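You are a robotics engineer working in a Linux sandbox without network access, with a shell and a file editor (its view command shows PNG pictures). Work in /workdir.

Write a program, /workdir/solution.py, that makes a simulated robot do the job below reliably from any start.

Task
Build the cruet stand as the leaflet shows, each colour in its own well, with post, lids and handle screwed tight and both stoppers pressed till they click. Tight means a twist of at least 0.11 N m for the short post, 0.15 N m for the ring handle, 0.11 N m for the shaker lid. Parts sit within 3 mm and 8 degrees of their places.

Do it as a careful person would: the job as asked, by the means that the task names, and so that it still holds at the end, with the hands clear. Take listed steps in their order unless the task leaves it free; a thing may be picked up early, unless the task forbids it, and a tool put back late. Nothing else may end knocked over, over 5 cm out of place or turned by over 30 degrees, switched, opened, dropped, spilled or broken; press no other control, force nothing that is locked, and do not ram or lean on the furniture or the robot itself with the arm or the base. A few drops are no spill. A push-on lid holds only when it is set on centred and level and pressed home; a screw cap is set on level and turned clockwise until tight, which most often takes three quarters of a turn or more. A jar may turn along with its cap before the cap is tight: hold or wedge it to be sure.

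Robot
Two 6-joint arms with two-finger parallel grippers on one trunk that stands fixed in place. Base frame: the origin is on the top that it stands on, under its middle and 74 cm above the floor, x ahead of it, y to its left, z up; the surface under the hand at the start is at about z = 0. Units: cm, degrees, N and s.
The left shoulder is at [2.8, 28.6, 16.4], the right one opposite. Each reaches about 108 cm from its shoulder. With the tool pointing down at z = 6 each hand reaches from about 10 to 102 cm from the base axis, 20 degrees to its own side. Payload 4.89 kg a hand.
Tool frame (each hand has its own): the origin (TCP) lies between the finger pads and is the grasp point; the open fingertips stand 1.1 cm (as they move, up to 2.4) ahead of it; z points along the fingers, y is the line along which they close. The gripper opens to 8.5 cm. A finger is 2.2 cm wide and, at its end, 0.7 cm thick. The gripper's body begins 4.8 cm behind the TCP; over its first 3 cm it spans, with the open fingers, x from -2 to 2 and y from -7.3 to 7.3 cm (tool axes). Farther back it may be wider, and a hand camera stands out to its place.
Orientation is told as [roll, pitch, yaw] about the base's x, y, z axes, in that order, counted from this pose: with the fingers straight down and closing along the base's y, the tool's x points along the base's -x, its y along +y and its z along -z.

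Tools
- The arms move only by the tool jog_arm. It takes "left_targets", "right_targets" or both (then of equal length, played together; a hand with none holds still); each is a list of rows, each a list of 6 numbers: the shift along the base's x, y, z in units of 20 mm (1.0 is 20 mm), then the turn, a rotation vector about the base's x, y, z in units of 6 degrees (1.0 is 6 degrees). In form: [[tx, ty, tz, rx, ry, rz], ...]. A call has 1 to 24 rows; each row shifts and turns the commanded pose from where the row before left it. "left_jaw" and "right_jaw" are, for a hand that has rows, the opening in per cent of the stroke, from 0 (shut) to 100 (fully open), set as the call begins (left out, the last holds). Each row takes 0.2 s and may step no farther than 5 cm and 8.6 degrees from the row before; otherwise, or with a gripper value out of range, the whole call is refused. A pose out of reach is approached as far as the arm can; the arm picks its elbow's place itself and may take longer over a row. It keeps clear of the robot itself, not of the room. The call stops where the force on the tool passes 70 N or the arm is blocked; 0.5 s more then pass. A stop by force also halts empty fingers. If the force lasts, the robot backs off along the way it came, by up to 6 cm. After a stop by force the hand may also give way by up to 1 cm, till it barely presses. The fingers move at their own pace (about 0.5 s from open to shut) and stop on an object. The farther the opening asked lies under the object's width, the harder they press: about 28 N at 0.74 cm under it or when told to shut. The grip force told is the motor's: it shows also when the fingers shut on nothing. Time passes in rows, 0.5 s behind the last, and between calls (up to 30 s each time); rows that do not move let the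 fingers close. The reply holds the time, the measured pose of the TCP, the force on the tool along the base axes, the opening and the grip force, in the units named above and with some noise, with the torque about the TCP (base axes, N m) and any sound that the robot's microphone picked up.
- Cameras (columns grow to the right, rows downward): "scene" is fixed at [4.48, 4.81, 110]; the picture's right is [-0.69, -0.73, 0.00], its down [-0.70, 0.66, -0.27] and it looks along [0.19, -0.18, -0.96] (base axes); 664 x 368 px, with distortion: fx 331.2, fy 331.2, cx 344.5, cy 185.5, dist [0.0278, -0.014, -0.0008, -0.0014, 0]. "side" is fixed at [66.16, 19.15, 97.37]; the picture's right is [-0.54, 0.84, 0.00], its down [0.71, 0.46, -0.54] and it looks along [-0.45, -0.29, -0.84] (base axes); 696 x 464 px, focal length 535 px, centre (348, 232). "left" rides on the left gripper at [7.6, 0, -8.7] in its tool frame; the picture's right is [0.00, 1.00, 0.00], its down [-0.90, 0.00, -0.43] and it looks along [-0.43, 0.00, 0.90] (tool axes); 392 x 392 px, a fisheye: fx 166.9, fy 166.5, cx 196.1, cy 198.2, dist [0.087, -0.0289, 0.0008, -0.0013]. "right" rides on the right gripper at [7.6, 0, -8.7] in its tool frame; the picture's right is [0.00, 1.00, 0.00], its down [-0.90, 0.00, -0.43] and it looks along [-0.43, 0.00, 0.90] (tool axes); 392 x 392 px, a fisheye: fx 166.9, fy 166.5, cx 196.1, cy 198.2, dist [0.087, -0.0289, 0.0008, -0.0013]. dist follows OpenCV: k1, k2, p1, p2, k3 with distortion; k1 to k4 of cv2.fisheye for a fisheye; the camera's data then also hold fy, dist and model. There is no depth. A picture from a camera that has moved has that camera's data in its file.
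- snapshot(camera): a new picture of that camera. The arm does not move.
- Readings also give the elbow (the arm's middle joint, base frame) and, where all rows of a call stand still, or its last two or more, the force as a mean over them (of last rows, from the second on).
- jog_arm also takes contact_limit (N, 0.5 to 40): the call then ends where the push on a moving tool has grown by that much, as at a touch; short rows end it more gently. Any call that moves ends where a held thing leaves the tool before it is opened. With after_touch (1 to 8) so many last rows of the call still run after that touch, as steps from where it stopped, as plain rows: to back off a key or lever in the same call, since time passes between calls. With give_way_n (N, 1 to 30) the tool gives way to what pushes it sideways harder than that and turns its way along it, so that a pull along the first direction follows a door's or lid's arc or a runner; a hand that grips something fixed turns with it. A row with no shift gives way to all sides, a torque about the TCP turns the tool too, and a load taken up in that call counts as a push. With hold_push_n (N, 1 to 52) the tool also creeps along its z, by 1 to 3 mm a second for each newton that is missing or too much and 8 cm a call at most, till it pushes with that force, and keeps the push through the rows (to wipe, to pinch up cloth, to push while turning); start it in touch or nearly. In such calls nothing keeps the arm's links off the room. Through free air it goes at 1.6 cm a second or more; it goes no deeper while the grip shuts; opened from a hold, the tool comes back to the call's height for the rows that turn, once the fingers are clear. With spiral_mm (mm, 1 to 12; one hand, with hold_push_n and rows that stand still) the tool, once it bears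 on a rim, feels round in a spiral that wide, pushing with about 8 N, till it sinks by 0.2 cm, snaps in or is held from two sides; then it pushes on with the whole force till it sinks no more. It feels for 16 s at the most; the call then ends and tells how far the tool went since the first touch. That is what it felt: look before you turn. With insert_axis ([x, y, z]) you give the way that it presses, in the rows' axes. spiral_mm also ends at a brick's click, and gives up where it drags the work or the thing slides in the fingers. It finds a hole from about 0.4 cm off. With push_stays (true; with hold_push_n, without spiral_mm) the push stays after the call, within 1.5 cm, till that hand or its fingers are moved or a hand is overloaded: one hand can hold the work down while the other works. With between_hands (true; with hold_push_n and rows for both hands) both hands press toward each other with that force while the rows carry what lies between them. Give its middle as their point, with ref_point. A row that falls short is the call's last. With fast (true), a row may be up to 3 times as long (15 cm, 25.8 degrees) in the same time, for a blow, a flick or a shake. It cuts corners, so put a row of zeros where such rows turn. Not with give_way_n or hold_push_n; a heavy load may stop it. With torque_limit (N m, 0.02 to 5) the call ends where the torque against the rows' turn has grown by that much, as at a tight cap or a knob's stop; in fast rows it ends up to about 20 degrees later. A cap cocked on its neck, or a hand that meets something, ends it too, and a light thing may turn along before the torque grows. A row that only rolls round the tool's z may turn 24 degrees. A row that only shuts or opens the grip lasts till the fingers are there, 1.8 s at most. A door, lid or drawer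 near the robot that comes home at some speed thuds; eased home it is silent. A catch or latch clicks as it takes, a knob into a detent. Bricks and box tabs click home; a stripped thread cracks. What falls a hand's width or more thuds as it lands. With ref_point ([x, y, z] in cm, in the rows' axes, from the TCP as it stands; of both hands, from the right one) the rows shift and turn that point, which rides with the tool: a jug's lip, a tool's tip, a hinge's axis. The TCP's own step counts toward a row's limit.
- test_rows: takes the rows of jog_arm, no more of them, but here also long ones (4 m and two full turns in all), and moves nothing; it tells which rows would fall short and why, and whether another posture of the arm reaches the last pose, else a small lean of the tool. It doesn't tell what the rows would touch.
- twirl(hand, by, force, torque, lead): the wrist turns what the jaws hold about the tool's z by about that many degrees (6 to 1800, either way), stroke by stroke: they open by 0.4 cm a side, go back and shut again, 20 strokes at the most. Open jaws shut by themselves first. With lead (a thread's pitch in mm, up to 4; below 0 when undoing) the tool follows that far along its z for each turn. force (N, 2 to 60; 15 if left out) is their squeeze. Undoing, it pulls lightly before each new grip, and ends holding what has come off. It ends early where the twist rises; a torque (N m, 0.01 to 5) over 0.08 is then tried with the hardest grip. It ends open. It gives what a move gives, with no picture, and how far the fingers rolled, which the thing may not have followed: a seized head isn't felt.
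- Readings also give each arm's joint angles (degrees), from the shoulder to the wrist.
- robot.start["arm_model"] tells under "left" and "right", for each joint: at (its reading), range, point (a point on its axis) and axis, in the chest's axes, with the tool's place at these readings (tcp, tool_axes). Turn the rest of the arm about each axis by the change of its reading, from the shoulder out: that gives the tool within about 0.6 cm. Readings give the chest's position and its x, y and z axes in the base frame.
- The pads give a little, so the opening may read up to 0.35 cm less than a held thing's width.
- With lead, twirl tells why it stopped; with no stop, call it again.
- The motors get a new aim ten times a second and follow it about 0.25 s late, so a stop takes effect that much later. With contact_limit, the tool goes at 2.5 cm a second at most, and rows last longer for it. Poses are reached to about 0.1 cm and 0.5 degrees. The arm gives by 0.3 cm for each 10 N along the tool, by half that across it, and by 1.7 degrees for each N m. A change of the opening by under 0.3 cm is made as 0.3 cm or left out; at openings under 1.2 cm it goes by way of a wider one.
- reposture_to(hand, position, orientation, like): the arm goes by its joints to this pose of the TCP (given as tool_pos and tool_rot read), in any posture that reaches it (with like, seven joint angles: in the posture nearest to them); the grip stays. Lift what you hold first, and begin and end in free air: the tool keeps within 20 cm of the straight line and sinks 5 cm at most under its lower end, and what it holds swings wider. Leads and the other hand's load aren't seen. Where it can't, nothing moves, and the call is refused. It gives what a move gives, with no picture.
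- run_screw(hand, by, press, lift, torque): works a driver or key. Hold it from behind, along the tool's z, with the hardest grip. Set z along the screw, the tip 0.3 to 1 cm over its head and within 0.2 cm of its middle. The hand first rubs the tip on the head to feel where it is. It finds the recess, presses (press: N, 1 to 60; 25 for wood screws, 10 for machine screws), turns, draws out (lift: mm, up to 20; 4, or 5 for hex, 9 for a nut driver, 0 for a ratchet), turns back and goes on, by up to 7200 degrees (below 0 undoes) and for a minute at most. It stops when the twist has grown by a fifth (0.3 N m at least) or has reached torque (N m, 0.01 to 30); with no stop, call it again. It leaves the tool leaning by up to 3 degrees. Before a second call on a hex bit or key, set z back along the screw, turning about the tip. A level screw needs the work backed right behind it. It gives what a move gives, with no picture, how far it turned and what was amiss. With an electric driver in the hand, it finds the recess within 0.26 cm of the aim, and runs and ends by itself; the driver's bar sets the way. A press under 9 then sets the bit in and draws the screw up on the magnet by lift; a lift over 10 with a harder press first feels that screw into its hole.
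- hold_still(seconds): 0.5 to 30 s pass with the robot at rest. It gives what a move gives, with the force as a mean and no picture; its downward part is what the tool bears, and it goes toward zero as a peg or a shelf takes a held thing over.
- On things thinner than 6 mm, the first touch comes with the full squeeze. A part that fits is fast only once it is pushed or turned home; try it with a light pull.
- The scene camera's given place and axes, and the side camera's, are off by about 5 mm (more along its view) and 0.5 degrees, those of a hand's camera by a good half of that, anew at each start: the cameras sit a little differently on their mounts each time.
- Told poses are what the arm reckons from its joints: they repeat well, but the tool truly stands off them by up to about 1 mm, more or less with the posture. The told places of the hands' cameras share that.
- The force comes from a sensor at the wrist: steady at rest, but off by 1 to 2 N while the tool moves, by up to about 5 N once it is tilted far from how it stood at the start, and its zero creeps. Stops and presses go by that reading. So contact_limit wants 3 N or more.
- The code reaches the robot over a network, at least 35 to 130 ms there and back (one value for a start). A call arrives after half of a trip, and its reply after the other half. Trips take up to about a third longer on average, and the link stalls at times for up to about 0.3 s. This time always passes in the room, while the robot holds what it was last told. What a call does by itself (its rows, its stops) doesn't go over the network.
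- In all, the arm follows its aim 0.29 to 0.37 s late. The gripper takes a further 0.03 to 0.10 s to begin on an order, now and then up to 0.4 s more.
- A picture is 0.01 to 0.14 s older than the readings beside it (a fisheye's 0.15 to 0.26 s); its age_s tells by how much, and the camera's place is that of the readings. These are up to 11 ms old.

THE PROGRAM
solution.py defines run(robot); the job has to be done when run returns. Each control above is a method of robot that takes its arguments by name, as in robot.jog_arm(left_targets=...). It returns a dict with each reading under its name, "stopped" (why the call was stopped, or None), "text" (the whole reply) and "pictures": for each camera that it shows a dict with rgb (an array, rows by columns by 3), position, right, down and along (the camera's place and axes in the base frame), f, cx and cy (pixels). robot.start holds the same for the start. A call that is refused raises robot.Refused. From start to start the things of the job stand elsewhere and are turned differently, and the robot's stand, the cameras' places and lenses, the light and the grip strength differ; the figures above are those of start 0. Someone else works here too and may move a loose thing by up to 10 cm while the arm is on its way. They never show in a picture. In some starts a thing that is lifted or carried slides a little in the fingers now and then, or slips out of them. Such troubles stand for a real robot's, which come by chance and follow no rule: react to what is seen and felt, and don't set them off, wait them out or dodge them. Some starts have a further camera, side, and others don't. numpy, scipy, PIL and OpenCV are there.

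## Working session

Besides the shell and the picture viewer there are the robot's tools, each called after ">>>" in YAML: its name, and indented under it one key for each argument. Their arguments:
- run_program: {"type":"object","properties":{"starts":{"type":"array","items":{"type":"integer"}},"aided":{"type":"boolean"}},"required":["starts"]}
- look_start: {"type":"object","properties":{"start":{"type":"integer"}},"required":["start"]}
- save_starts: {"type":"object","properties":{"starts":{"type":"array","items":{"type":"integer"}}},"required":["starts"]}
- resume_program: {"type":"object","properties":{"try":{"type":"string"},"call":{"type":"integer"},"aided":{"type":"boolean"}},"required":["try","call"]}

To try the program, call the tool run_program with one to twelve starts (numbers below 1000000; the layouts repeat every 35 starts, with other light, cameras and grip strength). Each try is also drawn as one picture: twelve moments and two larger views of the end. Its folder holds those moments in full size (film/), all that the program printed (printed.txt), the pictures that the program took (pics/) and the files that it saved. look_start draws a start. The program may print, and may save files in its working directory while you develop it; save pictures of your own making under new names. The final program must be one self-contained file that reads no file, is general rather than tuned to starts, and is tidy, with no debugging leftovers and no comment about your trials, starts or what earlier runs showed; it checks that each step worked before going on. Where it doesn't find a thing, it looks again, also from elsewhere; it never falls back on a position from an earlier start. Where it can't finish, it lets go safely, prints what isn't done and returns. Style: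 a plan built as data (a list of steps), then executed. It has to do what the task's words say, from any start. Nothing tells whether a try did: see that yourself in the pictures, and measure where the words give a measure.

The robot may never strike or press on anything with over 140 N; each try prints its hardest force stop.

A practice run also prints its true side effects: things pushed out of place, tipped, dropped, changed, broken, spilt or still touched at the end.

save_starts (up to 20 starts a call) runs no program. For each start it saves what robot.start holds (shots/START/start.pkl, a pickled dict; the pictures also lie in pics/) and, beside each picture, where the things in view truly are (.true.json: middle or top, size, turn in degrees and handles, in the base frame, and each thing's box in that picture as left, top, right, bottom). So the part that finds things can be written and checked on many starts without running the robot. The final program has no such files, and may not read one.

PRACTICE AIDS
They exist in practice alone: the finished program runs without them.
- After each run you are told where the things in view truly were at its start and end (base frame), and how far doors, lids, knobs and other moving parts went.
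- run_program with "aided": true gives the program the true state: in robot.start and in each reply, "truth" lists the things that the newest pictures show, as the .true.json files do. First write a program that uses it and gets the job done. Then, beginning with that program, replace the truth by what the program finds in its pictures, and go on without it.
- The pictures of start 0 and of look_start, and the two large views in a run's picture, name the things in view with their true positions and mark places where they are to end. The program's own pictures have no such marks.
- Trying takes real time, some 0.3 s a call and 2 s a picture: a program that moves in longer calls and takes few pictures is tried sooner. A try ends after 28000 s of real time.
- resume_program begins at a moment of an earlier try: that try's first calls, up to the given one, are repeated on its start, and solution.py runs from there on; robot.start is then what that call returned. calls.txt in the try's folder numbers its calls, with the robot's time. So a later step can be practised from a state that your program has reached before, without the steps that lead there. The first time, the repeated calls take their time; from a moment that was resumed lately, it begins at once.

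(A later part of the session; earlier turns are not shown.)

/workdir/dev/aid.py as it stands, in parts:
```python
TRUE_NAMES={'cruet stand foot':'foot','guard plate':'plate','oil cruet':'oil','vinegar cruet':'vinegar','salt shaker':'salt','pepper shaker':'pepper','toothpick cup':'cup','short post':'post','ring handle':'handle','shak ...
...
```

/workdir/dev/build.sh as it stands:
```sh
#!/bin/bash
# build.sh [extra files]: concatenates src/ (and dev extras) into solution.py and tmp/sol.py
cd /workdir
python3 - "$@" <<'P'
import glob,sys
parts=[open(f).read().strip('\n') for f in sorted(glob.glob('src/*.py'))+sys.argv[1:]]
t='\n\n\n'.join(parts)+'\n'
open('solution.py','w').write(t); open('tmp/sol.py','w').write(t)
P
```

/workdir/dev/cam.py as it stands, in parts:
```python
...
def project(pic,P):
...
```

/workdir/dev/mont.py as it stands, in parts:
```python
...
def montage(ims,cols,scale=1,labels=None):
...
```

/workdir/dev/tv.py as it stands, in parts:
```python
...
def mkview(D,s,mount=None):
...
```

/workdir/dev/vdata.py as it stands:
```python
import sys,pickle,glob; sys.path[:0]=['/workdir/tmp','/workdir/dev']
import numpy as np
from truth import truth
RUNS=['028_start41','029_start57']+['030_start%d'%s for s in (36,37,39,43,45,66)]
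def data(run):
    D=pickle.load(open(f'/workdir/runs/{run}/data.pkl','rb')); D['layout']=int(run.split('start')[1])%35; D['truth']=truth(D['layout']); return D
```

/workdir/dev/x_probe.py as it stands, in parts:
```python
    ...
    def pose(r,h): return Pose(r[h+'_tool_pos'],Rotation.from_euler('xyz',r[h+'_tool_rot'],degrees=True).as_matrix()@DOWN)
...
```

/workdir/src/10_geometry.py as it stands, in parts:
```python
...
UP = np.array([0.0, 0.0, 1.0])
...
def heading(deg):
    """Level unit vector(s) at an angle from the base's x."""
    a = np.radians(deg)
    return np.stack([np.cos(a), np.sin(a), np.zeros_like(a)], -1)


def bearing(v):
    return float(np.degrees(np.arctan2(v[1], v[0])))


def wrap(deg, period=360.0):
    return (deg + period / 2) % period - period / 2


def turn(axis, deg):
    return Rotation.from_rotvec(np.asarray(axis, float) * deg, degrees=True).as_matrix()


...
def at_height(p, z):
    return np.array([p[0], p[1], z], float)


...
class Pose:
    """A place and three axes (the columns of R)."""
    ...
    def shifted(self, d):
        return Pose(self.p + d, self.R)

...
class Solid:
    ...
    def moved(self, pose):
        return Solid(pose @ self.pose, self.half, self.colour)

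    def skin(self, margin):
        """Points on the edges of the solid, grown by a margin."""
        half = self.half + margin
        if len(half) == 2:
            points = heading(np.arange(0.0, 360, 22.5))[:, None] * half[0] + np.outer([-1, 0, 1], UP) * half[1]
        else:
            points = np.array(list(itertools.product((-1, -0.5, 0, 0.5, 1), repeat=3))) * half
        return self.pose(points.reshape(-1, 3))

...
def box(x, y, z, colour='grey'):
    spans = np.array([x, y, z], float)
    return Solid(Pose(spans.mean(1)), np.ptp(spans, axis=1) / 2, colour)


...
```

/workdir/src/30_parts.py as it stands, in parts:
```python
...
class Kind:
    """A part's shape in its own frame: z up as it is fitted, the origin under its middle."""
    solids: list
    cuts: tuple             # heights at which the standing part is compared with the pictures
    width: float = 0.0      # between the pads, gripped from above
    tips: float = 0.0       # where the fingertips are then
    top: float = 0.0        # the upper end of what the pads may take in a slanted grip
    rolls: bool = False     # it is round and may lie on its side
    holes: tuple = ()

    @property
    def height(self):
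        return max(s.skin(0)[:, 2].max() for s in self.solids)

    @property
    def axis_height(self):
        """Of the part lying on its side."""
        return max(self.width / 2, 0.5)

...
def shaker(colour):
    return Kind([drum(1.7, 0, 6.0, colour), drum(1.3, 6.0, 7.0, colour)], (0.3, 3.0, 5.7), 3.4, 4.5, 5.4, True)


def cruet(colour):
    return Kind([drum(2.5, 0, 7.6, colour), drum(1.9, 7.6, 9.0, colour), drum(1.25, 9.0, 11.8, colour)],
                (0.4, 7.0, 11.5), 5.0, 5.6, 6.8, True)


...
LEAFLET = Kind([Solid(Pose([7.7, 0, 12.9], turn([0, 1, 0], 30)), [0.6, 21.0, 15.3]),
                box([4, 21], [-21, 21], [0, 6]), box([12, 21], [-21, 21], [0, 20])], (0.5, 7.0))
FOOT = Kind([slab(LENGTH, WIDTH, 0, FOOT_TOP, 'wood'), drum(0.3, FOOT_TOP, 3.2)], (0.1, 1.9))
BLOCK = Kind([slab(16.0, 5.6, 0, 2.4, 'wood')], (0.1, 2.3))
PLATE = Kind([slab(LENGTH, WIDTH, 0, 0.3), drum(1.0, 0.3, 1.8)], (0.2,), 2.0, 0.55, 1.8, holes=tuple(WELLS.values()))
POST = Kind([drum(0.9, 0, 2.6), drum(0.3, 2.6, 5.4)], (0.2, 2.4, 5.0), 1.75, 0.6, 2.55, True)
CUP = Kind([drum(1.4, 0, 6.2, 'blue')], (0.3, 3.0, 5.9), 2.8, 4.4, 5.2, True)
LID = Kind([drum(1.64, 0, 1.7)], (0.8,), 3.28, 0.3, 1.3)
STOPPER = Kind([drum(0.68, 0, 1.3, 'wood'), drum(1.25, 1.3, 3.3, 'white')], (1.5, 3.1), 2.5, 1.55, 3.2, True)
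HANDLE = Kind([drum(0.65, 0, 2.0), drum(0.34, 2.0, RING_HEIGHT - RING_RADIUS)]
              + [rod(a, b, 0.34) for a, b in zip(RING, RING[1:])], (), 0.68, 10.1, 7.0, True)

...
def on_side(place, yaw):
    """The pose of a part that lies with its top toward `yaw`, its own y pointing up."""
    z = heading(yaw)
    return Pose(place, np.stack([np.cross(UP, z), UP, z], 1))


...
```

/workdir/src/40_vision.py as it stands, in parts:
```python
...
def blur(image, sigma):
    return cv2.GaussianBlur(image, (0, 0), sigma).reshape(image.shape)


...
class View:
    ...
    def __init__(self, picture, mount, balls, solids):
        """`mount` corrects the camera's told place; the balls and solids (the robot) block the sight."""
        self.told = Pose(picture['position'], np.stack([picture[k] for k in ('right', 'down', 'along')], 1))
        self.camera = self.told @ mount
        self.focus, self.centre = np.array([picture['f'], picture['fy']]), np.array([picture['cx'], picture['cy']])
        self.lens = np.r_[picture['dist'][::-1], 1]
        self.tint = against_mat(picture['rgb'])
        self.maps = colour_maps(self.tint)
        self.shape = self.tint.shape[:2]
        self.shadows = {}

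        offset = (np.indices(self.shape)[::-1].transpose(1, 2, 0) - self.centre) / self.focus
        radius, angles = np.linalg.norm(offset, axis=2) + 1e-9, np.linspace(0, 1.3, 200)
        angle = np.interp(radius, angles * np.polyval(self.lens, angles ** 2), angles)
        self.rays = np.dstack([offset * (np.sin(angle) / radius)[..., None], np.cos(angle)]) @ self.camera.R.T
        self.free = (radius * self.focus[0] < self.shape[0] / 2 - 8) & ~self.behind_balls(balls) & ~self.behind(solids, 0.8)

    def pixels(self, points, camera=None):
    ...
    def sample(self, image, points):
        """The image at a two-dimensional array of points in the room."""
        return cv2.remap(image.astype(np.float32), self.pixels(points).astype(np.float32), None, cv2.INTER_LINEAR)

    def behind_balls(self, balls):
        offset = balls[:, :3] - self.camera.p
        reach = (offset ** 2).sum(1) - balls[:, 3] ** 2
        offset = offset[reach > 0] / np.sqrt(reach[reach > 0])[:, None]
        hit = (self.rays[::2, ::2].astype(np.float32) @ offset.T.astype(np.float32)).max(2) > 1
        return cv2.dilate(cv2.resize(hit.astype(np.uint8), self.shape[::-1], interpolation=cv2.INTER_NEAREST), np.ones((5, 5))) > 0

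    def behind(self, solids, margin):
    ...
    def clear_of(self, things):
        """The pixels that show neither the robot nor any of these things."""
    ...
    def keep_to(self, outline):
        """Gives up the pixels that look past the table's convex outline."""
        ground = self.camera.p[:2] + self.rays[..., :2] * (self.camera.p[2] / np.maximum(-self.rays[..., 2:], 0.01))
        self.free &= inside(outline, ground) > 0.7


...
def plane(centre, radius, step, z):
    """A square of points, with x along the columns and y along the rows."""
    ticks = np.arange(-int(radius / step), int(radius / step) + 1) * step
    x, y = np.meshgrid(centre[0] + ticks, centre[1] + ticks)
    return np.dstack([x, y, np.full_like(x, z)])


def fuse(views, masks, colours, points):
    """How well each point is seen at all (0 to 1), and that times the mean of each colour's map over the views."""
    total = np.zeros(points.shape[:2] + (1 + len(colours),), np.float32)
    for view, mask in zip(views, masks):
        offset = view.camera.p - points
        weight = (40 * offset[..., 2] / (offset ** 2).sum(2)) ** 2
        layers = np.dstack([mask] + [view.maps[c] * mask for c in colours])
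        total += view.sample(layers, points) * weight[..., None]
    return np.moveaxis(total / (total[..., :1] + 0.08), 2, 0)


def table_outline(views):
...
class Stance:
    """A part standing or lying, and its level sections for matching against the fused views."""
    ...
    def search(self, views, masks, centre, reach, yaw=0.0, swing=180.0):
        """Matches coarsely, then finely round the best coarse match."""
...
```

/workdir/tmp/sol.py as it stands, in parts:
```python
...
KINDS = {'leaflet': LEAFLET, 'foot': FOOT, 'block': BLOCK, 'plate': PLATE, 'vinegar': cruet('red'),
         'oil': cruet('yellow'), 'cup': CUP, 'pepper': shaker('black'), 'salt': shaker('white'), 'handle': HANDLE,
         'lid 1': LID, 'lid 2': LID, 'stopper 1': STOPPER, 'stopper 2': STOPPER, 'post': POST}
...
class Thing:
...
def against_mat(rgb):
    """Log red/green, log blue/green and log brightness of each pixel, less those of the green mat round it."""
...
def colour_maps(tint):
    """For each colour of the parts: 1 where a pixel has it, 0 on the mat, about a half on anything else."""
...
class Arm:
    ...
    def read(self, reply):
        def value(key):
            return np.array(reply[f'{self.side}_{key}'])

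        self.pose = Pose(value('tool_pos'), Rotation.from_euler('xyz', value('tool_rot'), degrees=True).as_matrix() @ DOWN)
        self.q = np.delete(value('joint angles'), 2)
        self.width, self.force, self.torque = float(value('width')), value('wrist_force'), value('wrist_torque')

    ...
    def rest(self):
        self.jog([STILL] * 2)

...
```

View /workdir/tmp/m.png

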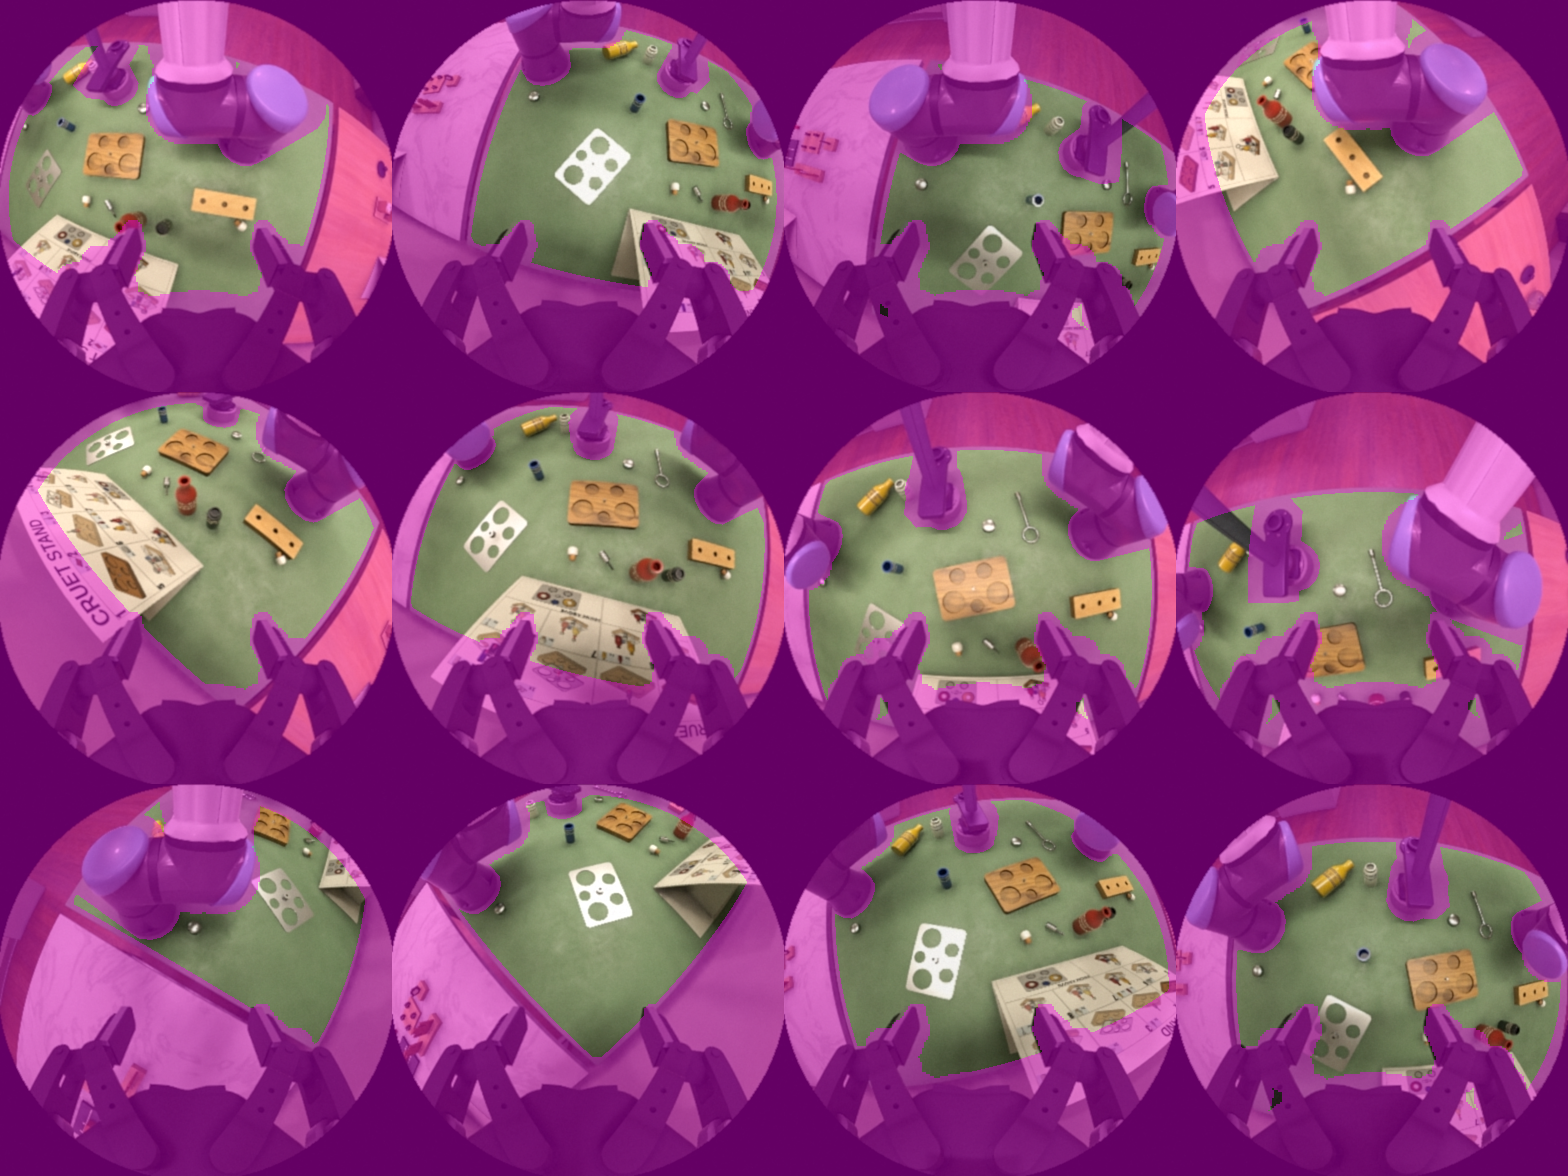

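```bash
cd /workdir && python3 - <<'P'
s=open('src/40_vision.py').read()
s=s.replace('''        self.free = (radius * self.focus[0] < self.shape[0] / 2 - 8) & ~self.behind_balls(balls) & ~self.behind(solids, 0.8)
''','''        robot = self.behind_balls(balls) | self.behind(solids, 0.8)
        robot |= ndimage.binary_dilation(ndimage.binary_dilation(robot, iterations=6, mask=self.tint[..., 2] < -0.6))
        self.free = ndimage.binary_opening((radius * self.focus[0] < self.shape[0] / 2 - 8) & ~robot, iterations=3)
''')
open('src/40_vision.py','w').write(s)
s=open('src/10_geometry.py').read()
s=s.replace("np.outer([-1, 0, 1], UP) * half[1]","np.linspace(-UP, UP, 2 + int(half[1] / 4)) * half[1]")
open('src/10_geometry.py','w').write(s)
P
cat > dev/tv2.py <<'P'
from tv import *
def stances(kind): return [Stance(kind,l) for l in [False]*bool(kind.cuts)+[True]*kind.rolls]
def find(V,T,name,centre=(35,0),reach=70):
    th=T[name]; M=[v.clear_of([t for t in T.values() if t is not th]) for v in V]
    R=[s.search(V,M,centre,reach,swing=35 if name=='leaflet' else 90 if name in('foot','block') else 180) for s in stances(th.kind)]
    return sorted(R,key=lambda m:-m.gain)
def err(D,th):
    n=th.name.split()[0]; c=th.pose(UP*th.kind.height/2)
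    L=[t for t in D['truth'] if TRUE_NAMES.get(t['name'])==n]
    if n=='leaflet': c=th.pose([9.65,0,0])
    t=min(L,key=lambda t:np.hypot(*(c-t['centre'])[:2])); d=(c-t['centre'])[:2]
    y=th.pose.yaw if th.upright else bearing(th.pose.R[:,2])
    return d,wrap(y-t['yaw']),(t['tilt']>45)==th.upright
if __name__=='__main__':
  np.set_printoptions(precision=2,suppress=True)
  for run in [RUNS[int(a)] for a in sys.argv[1:]]:
    D=data(run); t0=time.time()
    V=[mkview(D,s) for s in D['shots'] if s['tag'] in('first','survey')]
    O=table_outline(V)
    for v in V: v.keep_to(O)
    T={n:Thing(n) for n in KINDS}; out=[]
    for n in T:
        R=find(V,T,n); T[n].pose=R[0].pose; d,dy,bad=err(D,T[n])
        out.append(f"{n}: {'BAD ' if bad or np.hypot(*d)>.8 else ''}{d} y{dy:.0f} g{R[0].gain:.1f} q{R[0].quality:.2f} s{R[0].seen:.2f}"+''.join(f' alt{r.gain:.1f}' for r in R[1:]))
    print(run,'far',O[:,0].max(),'leaflet',T['leaflet'].pose.p[0].round(1),round(time.time()-t0),'s'); print('  '+'\n  '.join(out))
P
dev/build.sh && cd dev && python3 tv2.py 0 1
```

```text
028_start41 far 67.0 leaflet 41.4 22 s
  leaflet: BAD [-3.32 -0.13] y89 g914.6 q0.84 s0.97
  foot: [-0.09 -0.19] y-1 g434.8 q1.06 s0.98
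  block: [0.   0.07] y-0 g184.3 q1.15 s0.98
  plate: [-0.1  -0.39] y-0 g134.8 q1.13 s0.98
  vinegar: [0.04 0.  ] y19 g29.4 q0.81 s0.98 alt6.2
  oil: [-0.12 -0.24] y92 g36.2 q0.85 s0.96 alt16.2
  cup: [-0.24 -0.4 ] y10 g18.5 q1.35 s0.99 alt5.9
  pepper: [ 0.04 -0.2 ] y-128 g15.0 q0.72 s0.98 alt0.1
  salt: BAD [-0.84 -0.14] y-137 g22.5 q1.09 s0.97 alt10.6
  handle: [-0.1  -0.06] y-91 g13.4 q1.61 s0.97
  lid 1: [-0.24 -0.1 ] y34 g7.3 q1.12 s0.98
  lid 2: [-0.54 -0.52] y136 g6.8 q1.05 s0.97
  stopper 1: BAD [0.14 0.36] y22 g8.1 q1.17 s0.97 alt6.7
  stopper 2: BAD [-0.5  -0.26] y-12 g7.5 q1.08 s0.98 alt6.7
  post: BAD [-0.84 -1.04] y-48 g3.8 q1.19 s0.98 alt3.4
029_start57 far 77.0 leaflet 48.4 20 s
  leaflet: BAD [-4.19 -0.52] y90 g886.1 q0.84 s0.94
  foot: [-0.01  0.1 ] y0 g433.9 q1.07 s0.98
  block: [-0.27  0.1 ] y177 g168.0 q1.09 s0.94
  plate: [-0.11 -0.11] y-1 g147.8 q1.24 s0.97
  vinegar: [-0.06  0.26] y164 g28.5 q0.91 s0.84 alt11.2
  oil: [-0.3 -0.2] y-90 g43.8 q1.00 s0.98 alt30.8
  cup: [-0.16  0.04] y-58 g19.8 q1.45 s0.98 alt7.1
  pepper: [-0.1  0.4] y170 g12.5 q0.60 s0.95 alt1.5
  salt: BAD [-0.2  -0.16] y47 g25.2 q1.18 s0.98 alt22.6
  handle: [ 0.04 -0.04] y-89 g10.7 q1.36 s0.96
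  lid 1: [-0.1  -0.04] y-112 g7.0 q1.06 s0.98
  lid 2: [-0.12  0.  ] y-78 g6.9 q1.06 s0.98
  stopper 1: BAD [ 0.5 -0.6] y-116 g8.1 q1.20 s0.96 alt6.5
  stopper 2: BAD [ 27.1  -38.94] y-116 g7.8 q1.29 s0.85 alt6.5
  post: BAD [3.5  5.98] y171 g5.5 q1.76 s0.98 alt3.9
```

```bash
cd /workdir && python3 - <<'P'
s=open('src/40_vision.py').read()
i=s.index('def fuse(')
s=s[:i]+'''def fuse(views, masks, colour, points):
    """How well each point is seen at all (0 to 1), and that times the mean of a colour's map over the views."""
    total = np.zeros(points.shape[:2] + (2,), np.float32)
    for view, mask in zip(views, masks):
        total += view.sample(np.dstack([mask, view.maps[colour] * mask]), points) * view.worth(points)[..., None]
    return np.moveaxis(total / (total[..., :1] + 0.08), 2, 0)


def table_outline(views):
    points = plane([35, 0], 90, 1.0, 0)
    seen, mat = fuse(views, [v.free for v in views], 'mat', points)
    bare = ndimage.binary_opening((mat > 0.7 * seen) & (seen > 0.25), iterations=2)
    labels, _ = ndimage.label(ndimage.binary_dilation(bare, iterations=2))
    sizes = np.bincount(labels[bare], minlength=1)
    hull = cv2.convexHull(points[bare & (sizes[labels] > 0.1 * sizes.max())][:, :2].astype(np.float32), clockwise=False)
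    return cv2.approxPolyDP(hull, 0.5, True)[:, 0].astype(float)


@dataclass
class Match:
    pose: Pose
    gain: float         # the area of the right colour that the part explains, less the mat that it would cover
    quality: float      # the gain as a share of the most it could be
    seen: float         # the share of the part that was in sight


class Figure:
    """A part resting in one way, to be matched against views by its silhouette."""

    def __init__(self, kind, rest):
        self.kind, self.rest = kind, rest
        solids = [s.moved(rest) for s in kind.look or kind.solids]
        skins = [s.skin(0) for s in solids]
        low, high = np.concatenate(skins).min(0), np.concatenate(skins).max(0)
        self.middle = (low + high) / 2 if rest.R[2, 2] < 0.7 else at_height(rest.p, solids[0].pose.p[2])
        self.patches = [(s.colour, skin - self.middle) for s, skin in zip(solids, skins)]
        self.patches += [('mat', rest(heading(np.arange(0.0, 360, 15)) * r + [x, y, 0.2]) - self.middle) for x, y, r in kind.holes]
        self.radius = max(np.linalg.norm(points[:, :2], axis=1).max() for _, points in self.patches)
        self.round = kind.width > 0 and abs(rest.R[2, 2]) > 0.7 and not kind.holes

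    def outlines(self, eye, yaws):
        """For each yaw the patches as an eye sees them on the level of the part's middle, the farthest first."""
        for yaw in yaws:
            patches = [(colour, points @ turn(UP, yaw).T) for colour, points in self.patches]
            patches.sort(key=lambda patch: patch[0] == 'mat' or -np.linalg.norm(patch[1].mean(0) - eye))
            yield [(colour, (eye + (p - eye) * eye[2] / (eye[2] - p[:, 2:]))[:, :2]) for colour, p in patches]

    def gains(self, view, mask, centre, reach, step, yaws):
        """Over yaws, rows and columns: the gain in this view, the most it could be, and that if nothing were hidden."""
        eye = view.camera.p - centre
        softness = 0.004 * np.linalg.norm(eye) / step + 0.5
        outlines = list(self.outlines(eye, yaws))
        pad = int(max(np.abs(p).max() for outline in outlines for _, p in outline) / step + 2 * softness)
        colours = sorted({colour for colour, _ in self.patches})
        layers = np.dstack([mask] + [view.maps[colour] * mask for colour in colours])
        layers = view.sample(layers, plane(centre, (int(reach / step) + pad + 0.5) * step, step, centre[2]))
        found = []
        for outline in outlines:
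            drawn = np.zeros((4 * pad + 2, 4 * pad + 2, len(colours)), np.float32)
            for colour, p in outline:
                corners = np.round(((p / step + pad) * 2 + 0.5) * 16).astype(np.int32)
                cv2.fillConvexPoly(drawn, cv2.convexHull(corners), [float(c == colour) for c in colours], shift=4)
            drawn = blur(cv2.resize(drawn, None, fx=0.5, fy=0.5, interpolation=cv2.INTER_AREA), softness)
            square = np.atleast_3d(drawn).sum(2) ** 2
            most = cv2.matchTemplate(layers[..., 0], square, cv2.TM_CCORR)
            found.append([2 * cv2.matchTemplate(layers[..., 1:], drawn, cv2.TM_CCORR) - most, most, 0 * most + square.sum()])
        return np.moveaxis(found, 1, 0) * step ** 2

    def match(self, views, masks, centre, reach, yaw=0.0, swing=180.0):
        """The best pose within `reach` of the centre and `swing` of the yaw, from coarse to fine."""
        centre = at_height(centre, self.middle[2])
        near = plane(centre, self.radius, self.radius / 3, centre[2])
        worth = np.array([v.worth(centre) * v.sample(v.free, near).mean() for v in views]) + 1e-6
        best = np.argsort(-worth)[:6]
        coarse = np.clip(self.radius / 20, 0.25, 0.7)
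        for step in (coarse, coarse / 2, coarse / 4):
            pitch = min(np.degrees(1.5 * step / self.radius), 15)
            yaws = [0.0] if self.round else yaw + np.arange(-int(swing / pitch), int(swing / pitch) + 1) * pitch
            gain, most, whole = sum(self.gains(views[i], masks[i], centre, reach, step, yaws) * worth[i] for i in best)
            k, row, column = top = np.unravel_index(gain.argmax(), gain.shape)
            centre = centre + (np.array([column, row, 0]) - np.array([1, 1, 0]) * (gain.shape[1] // 2)) * step
            yaw, reach, swing = yaws[k], 2.1 * step, 1.1 * pitch
        pose = Pose(centre, turn(UP, yaw)) @ self.rest.shifted(-self.middle)
        return Match(pose, gain[top] / (worth[best].sum() + 0.05), gain[top] / max(most[top], 1e-3), most[top] / whole[top])


def resting_ways(kind):
    standing = [] if kind is HANDLE else [Pose([0, 0, 0])]
    return standing + [on_side(UP * kind.axis_height, 0)] * kind.rolls


def likely_places(views, masks, kind, centre, reach):
    """The strongest blobs of the part's colour."""
    main = (kind.look or kind.solids)[-1 if kind is STOPPER else 0]
    points = plane(centre, reach, 0.5, min(main.pose.p[2], 2.0))
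    _, colour = fuse(views, masks, main.colour, points)
    size = min(np.sqrt(np.prod(np.sort(main.half)[-2:])), 5.0)
    colour = blur(colour, 1.4 * size)
    peaks = (colour == ndimage.maximum_filter(colour, int(4 * size) + 5)) & (colour > max(0.1, 0.25 * colour.max()))
    return points[peaks][np.argsort(-colour[peaks])][:3 if size > 1.4 and kind is not LID else 8]
'''
s=s.replace('''    def behind_balls(self''','''    def worth(self, points):
        """The weight of this view at these points: high from near by and from straight above."""
        offset = self.camera.p - points
        return (40 * offset[..., 2] / (offset ** 2).sum(-1)) ** 2

    def behind_balls(self''')
open('src/40_vision.py','w').write(s)
s=open('src/30_parts.py').read()
s=s.replace("    cuts: tuple             # heights at which the standing part is compared with the pictures\n","")
s=s.replace("    holes: tuple = ()\n","    holes: tuple = ()\n    look: tuple = ()        # what is compared with the pictures, if not the solids\n")
for c in ("(0.3, 3.0, 5.7), ","(0.4, 7.0, 11.5), ",", (0.1, 1.9)",", (0.1, 2.3)","(0.2,), ","(0.2, 2.4, 5.0), ","(0.3, 3.0, 5.9), ","(0.8,), ","(1.5, 3.1), ","(), 0.68"):
    assert c in s,c
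    s=s.replace(c,"0.68" if c.endswith("0.68") else "")
s=s.replace("[0, 20])], (0.5, 7.0))","""[0, 20])],
               look=(box([0, 5], [-21, 21], [0, 0.1], 'white'), box([-2.5, 0], [-24, 24], [0, 0.1], 'mat'),
                     box([0, 3], [21.5, 24], [0, 0.1], 'mat'), box([0, 3], [-24, -21.5], [0, 0.1], 'mat')))""")
open('src/30_parts.py','w').write(s)
P
cat > dev/tv2.py <<'P'
from tv import *
def find(V,T,th,centre=(35,0),reach=70):
    M=[v.clear_of([t for t in T.values() if t is not th]) for v in V]; k=th.kind
    F=[Figure(k,r) for r in resting_ways(k)]
    R=[f.match(V,M,c,f.radius,swing=35 if k is LEAFLET else 90 if k in(FOOT,BLOCK) else 180) for c in likely_places(V,M,k,centre,reach) for f in F]
    return sorted(R,key=lambda m:-m.gain)
def err(D,th):
    n=th.name.split()[0]; c=th.pose(UP*th.kind.height/2)
    L=[t for t in D['truth'] if TRUE_NAMES.get(t['name'])==n]
    if n=='leaflet': c=th.pose([9.65,0,0])
    t=min(L,key=lambda t:np.hypot(*(c-t['centre'])[:2])); d=(c-t['centre'])[:2]
    y=th.pose.yaw if th.upright else bearing(th.pose.R[:,2])
    return d,wrap(y-t['yaw']),(t['tilt']>45)==th.upright
def identify(D,V,verbose=True):
    T={n:Thing(n) for n in KINDS}; out=[]
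    hope={t:sum(4*np.prod(np.sort(s.half)[-2:]) for s in t.kind.solids)*1.3 for t in T.values()}; fresh={}
    while hope:
        th=max(hope,key=hope.get)
        if th not in fresh:
            fresh[th]=R=find(V,T,th); hope[th]=R[0].gain if R else 0; continue
        R=fresh[th]; del hope[th]; fresh={}
        if not R: out.append(th.name+' NONE'); continue
        th.pose=R[0].pose; d,dy,bad=err(D,th); bad=bad or np.hypot(*d)>.8
        alt=[r.gain for r in R[1:] if np.linalg.norm(r.pose.p-th.pose.p)>1]
        if bad or verbose: out.append(f"{th.name}: {'BAD ' if bad else ''}{d} y{dy:.0f} g{R[0].gain:.1f} q{R[0].quality:.2f} s{R[0].seen:.2f} alt{max(alt,default=0):.1f}")
    return T,out
if __name__=='__main__':
  np.set_printoptions(precision=2,suppress=True)
  for run in [RUNS[int(a)] for a in sys.argv[1:]]:
    D=data(run); t0=time.time()
    V=[mkview(D,s) for s in D['shots'] if s['tag'] in('first','survey')]
    O=table_outline(V)
    for v in V: v.keep_to(O)
    T,out=identify(D,V)
    print(run,'far',O[:,0].max(),'leaflet',T['leaflet'].pose.p[0].round(1),round(time.time()-t0),'s'); print('  '+'\n  '.join(out))
P
dev/build.sh && cd dev && (python3 tv2.py 0 & python3 tv2.py 1; wait)
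```

```text
028_start41 far 67.0 leaflet 44.4 80 s
  leaflet: [-0.35 -0.32] y90 g291.2 q0.93 s0.96 alt187.9
  foot: [ 0.03 -0.2 ] y-0 g222.3 q1.02 s0.95 alt28.3
  plate: [-0.17 -0.44] y-0 g146.9 q0.71 s0.98 alt-5.0
  block: [-0.01  0.04] y-1 g104.9 q1.07 s1.00 alt0.0
  oil: [-0.24 -0.1 ] y92 g39.6 q0.79 s0.86 alt7.2
  vinegar: [0. 0.] y19 g25.6 q0.60 s0.94 alt5.1
  handle: [-0.07 -0.02] y-91 g14.5 q1.16 s0.98 alt7.6
  salt: [-0.51 -0.25] y-137 g14.5 q0.72 s0.97 alt7.5
  cup: [-0.25 -0.41] y10 g11.9 q1.01 s1.00 alt3.8
  lid 1: [-0.16 -0.09] y34 g7.0 q0.75 s0.97 alt6.9
  stopper 1: [ 0.12 -0.14] y179 g6.9 q1.00 s1.00 alt6.5
  lid 2: [-0.46 -0.45] y136 g6.9 q0.70 s1.00 alt3.9
  pepper: [ 0.08 -0.11] y-128 g6.0 q0.39 s0.86 alt0.4
  stopper 2: [-0.02 -0.11] y97 g5.8 q0.98 s0.86 alt4.3
  post: [ 0.02 -0.14] y-1 g3.2 q0.57 s1.00 alt2.1
029_start57 far 77.0 leaflet 52.3 88 s
  leaflet: [-0.22 -0.12] y89 g250.2 q0.88 s0.89 alt0.0
  foot: [0.  0.1] y-0 g228.2 q1.03 s0.98 alt48.7
  block: [0.   0.08] y-180 g101.1 q1.06 s0.96 alt-18.0
  plate: [-0.2  -0.06] y-1 g172.8 q0.83 s0.98 alt24.0
  oil: [-0.16 -0.14] y-91 g41.6 q0.90 s0.87 alt19.4
  salt: [-0.01 -0.07] y90 g23.7 q1.00 s1.00 alt11.0
  vinegar: [-0.05  0.2 ] y164 g19.5 q0.60 s0.70 alt12.8
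  cup: [-0.18  0.05] y-58 g13.1 q1.08 s0.94 alt6.1
  handle: [ 0.06 -0.11] y-90 g10.0 q0.87 s0.92 alt4.6
  lid 1: [-0.12 -0.09] y-112 g7.0 q0.78 s1.00 alt6.3
  stopper 1: [-0.07 -0.16] y-178 g6.8 q0.95 s1.00 alt6.0
  lid 2: [-0.15  0.05] y-78 g6.3 q0.68 s1.00 alt5.9
  stopper 2: [-0.03  0.16] y179 g6.0 q0.87 s0.90 alt4.2
  post: BAD [-17.86  -5.16] y-40 g5.0 q0.99 s0.85 alt4.3
  pepper: BAD [0.99 6.4 ] y-4 g-0.0 q-0.51 s0.00 alt-0.4
```

```bash
cd /workdir/dev && cat > tv3.py <<'P'
from tv2 import *
rows=[]
for run in RUNS:
    D=data(run); S=[s for s in D['shots'] if s['tag'] in('survey',)]; row=[]
    for n,col in (('pepper shaker','black'),('vinegar cruet','red'),('shaker lid','grey'),('short post','grey')):
        t=[t for t in D['truth'] if t['name']==n][0]; c=np.array(t['centre'])
        import cam
        def ok(s):
            q=cam.project(s['pic'],c); return 30<q[0]<360 and 30<q[1]<215
        L=sorted([s for s in S if ok(s)],key=lambda s:np.linalg.norm(s['pic']['position']-c))
        for s in (L+L)[:2]:
            q=tuple(cam.project(s['pic'],c)); M=colour_maps(against_mat(s['pic']['rgb']))
            for im in (np.ascontiguousarray(s['pic']['rgb'][...,::-1]),(M[col]*255).astype(np.uint8)):
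                rows.append(cv2.resize(cv2.getRectSubPix(im,(48,48),q),None,fx=2,fy=2,interpolation=cv2.INTER_CUBIC))
cv2.imwrite('/workdir/tmp/m.png',montage(rows,16))
P
python3 tv3.py; python3 -m cProfile -s tottime tv2.py 2 | head -40
```

```text
030_start36 far 82.0 leaflet 58.8 79 s
  leaflet: [-0.48 -0.32] y90 g258.3 q0.92 s0.88 alt0.0
  foot: [-0.03  0.07] y-180 g216.0 q1.00 s0.95 alt14.0
  plate: [-0.2 -0.2] y0 g158.5 q0.79 s0.95 alt-2.0
  block: [-0.11  0.  ] y-180 g96.6 q1.06 s0.95 alt-13.2
  oil: [-0.04 -0.32] y90 g46.7 q0.87 s1.00 alt15.2
  vinegar: [ 0.04 -0.17] y-160 g21.6 q0.57 s0.98 alt1.3
  salt: [-0.12 -0.3 ] y66 g14.4 q0.93 s0.97 alt4.8
  cup: [-0.31 -0.2 ] y113 g12.8 q1.01 s0.95 alt6.9
  handle: [-0.05  0.16] y-90 g8.8 q0.73 s1.00 alt3.7
  lid 1: [-0.25 -0.39] y77 g7.2 q0.75 s1.00 alt5.8
  lid 2: [-0.04 -0.08] y179 g5.8 q0.63 s0.99 alt5.3
  stopper 1: [-0.19  0.06] y-180 g5.8 q0.84 s1.00 alt5.3
  stopper 2: [ 0.09 -0.26] y-178 g5.3 q0.80 s0.95 alt3.2
  pepper: [ 0.05 -0.06] y-134 g4.4 q0.29 s0.95 alt0.2
  post: [-0.05 -0.54] y-89 g2.1 q0.73 s0.51 alt1.7
         7957157 function calls (7938526 primitive calls) in 80.093 seconds

   Ordered by: internal time

   ncalls  tottime  percall  cumtime  percall filename:lineno(function)
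    79200   48.768    0.001   48.768    0.001 {matchTemplate}
     3168    4.278    0.001   72.255    0.023 sol.py:542(gains)
     6640    3.667    0.001    4.262    0.001 sol.py:433(pixels)
   443474    2.809    0.000    2.809    0.000 {method 'reduce' of 'numpy.ufunc' objects}
    42768    2.106    0.000    6.808    0.000 sol.py:535(outlines)
    39713    1.720    0.000    1.720    0.000 {GaussianBlur}
   187971    1.701    0.000    1.749    0.000 sol.py:32(turn)
     6990    1.182    0.000    1.252    0.000 _shape_base_impl.py:676(dstack)
   202497    0.910    0.000    0.910    0.000 {method 'astype' of 'numpy.ndarray' objects}
     6052    0.874    0.000    0.874    0.000 {remap}
   188382    0.769    0.000    0.769    0.000 {fillConvexPoly}
   171436    0.666    0.000    1.556    0.000 _methods.py:117(_mean)
   188383    0.662    0.000    0.662    0.000 {convexHull}
    39614    0.553    0.000    0.553    0.000 {resize}
   173285    0.521    0.000    0.950    0.000 _linalg.py:2623(norm)
     6654    0.485    0.000    0.593    0.000 _polynomial_impl.py:711(polyval)
     2884    0.462    0.000    1.059    0.000 sol.py:444(worth)
   190962    0.412    0.000    0.847    0.000 sol.py:547(<genexpr>)
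       30    0.404    0.013    4.044    0.135 sol.py:495(fuse)
```

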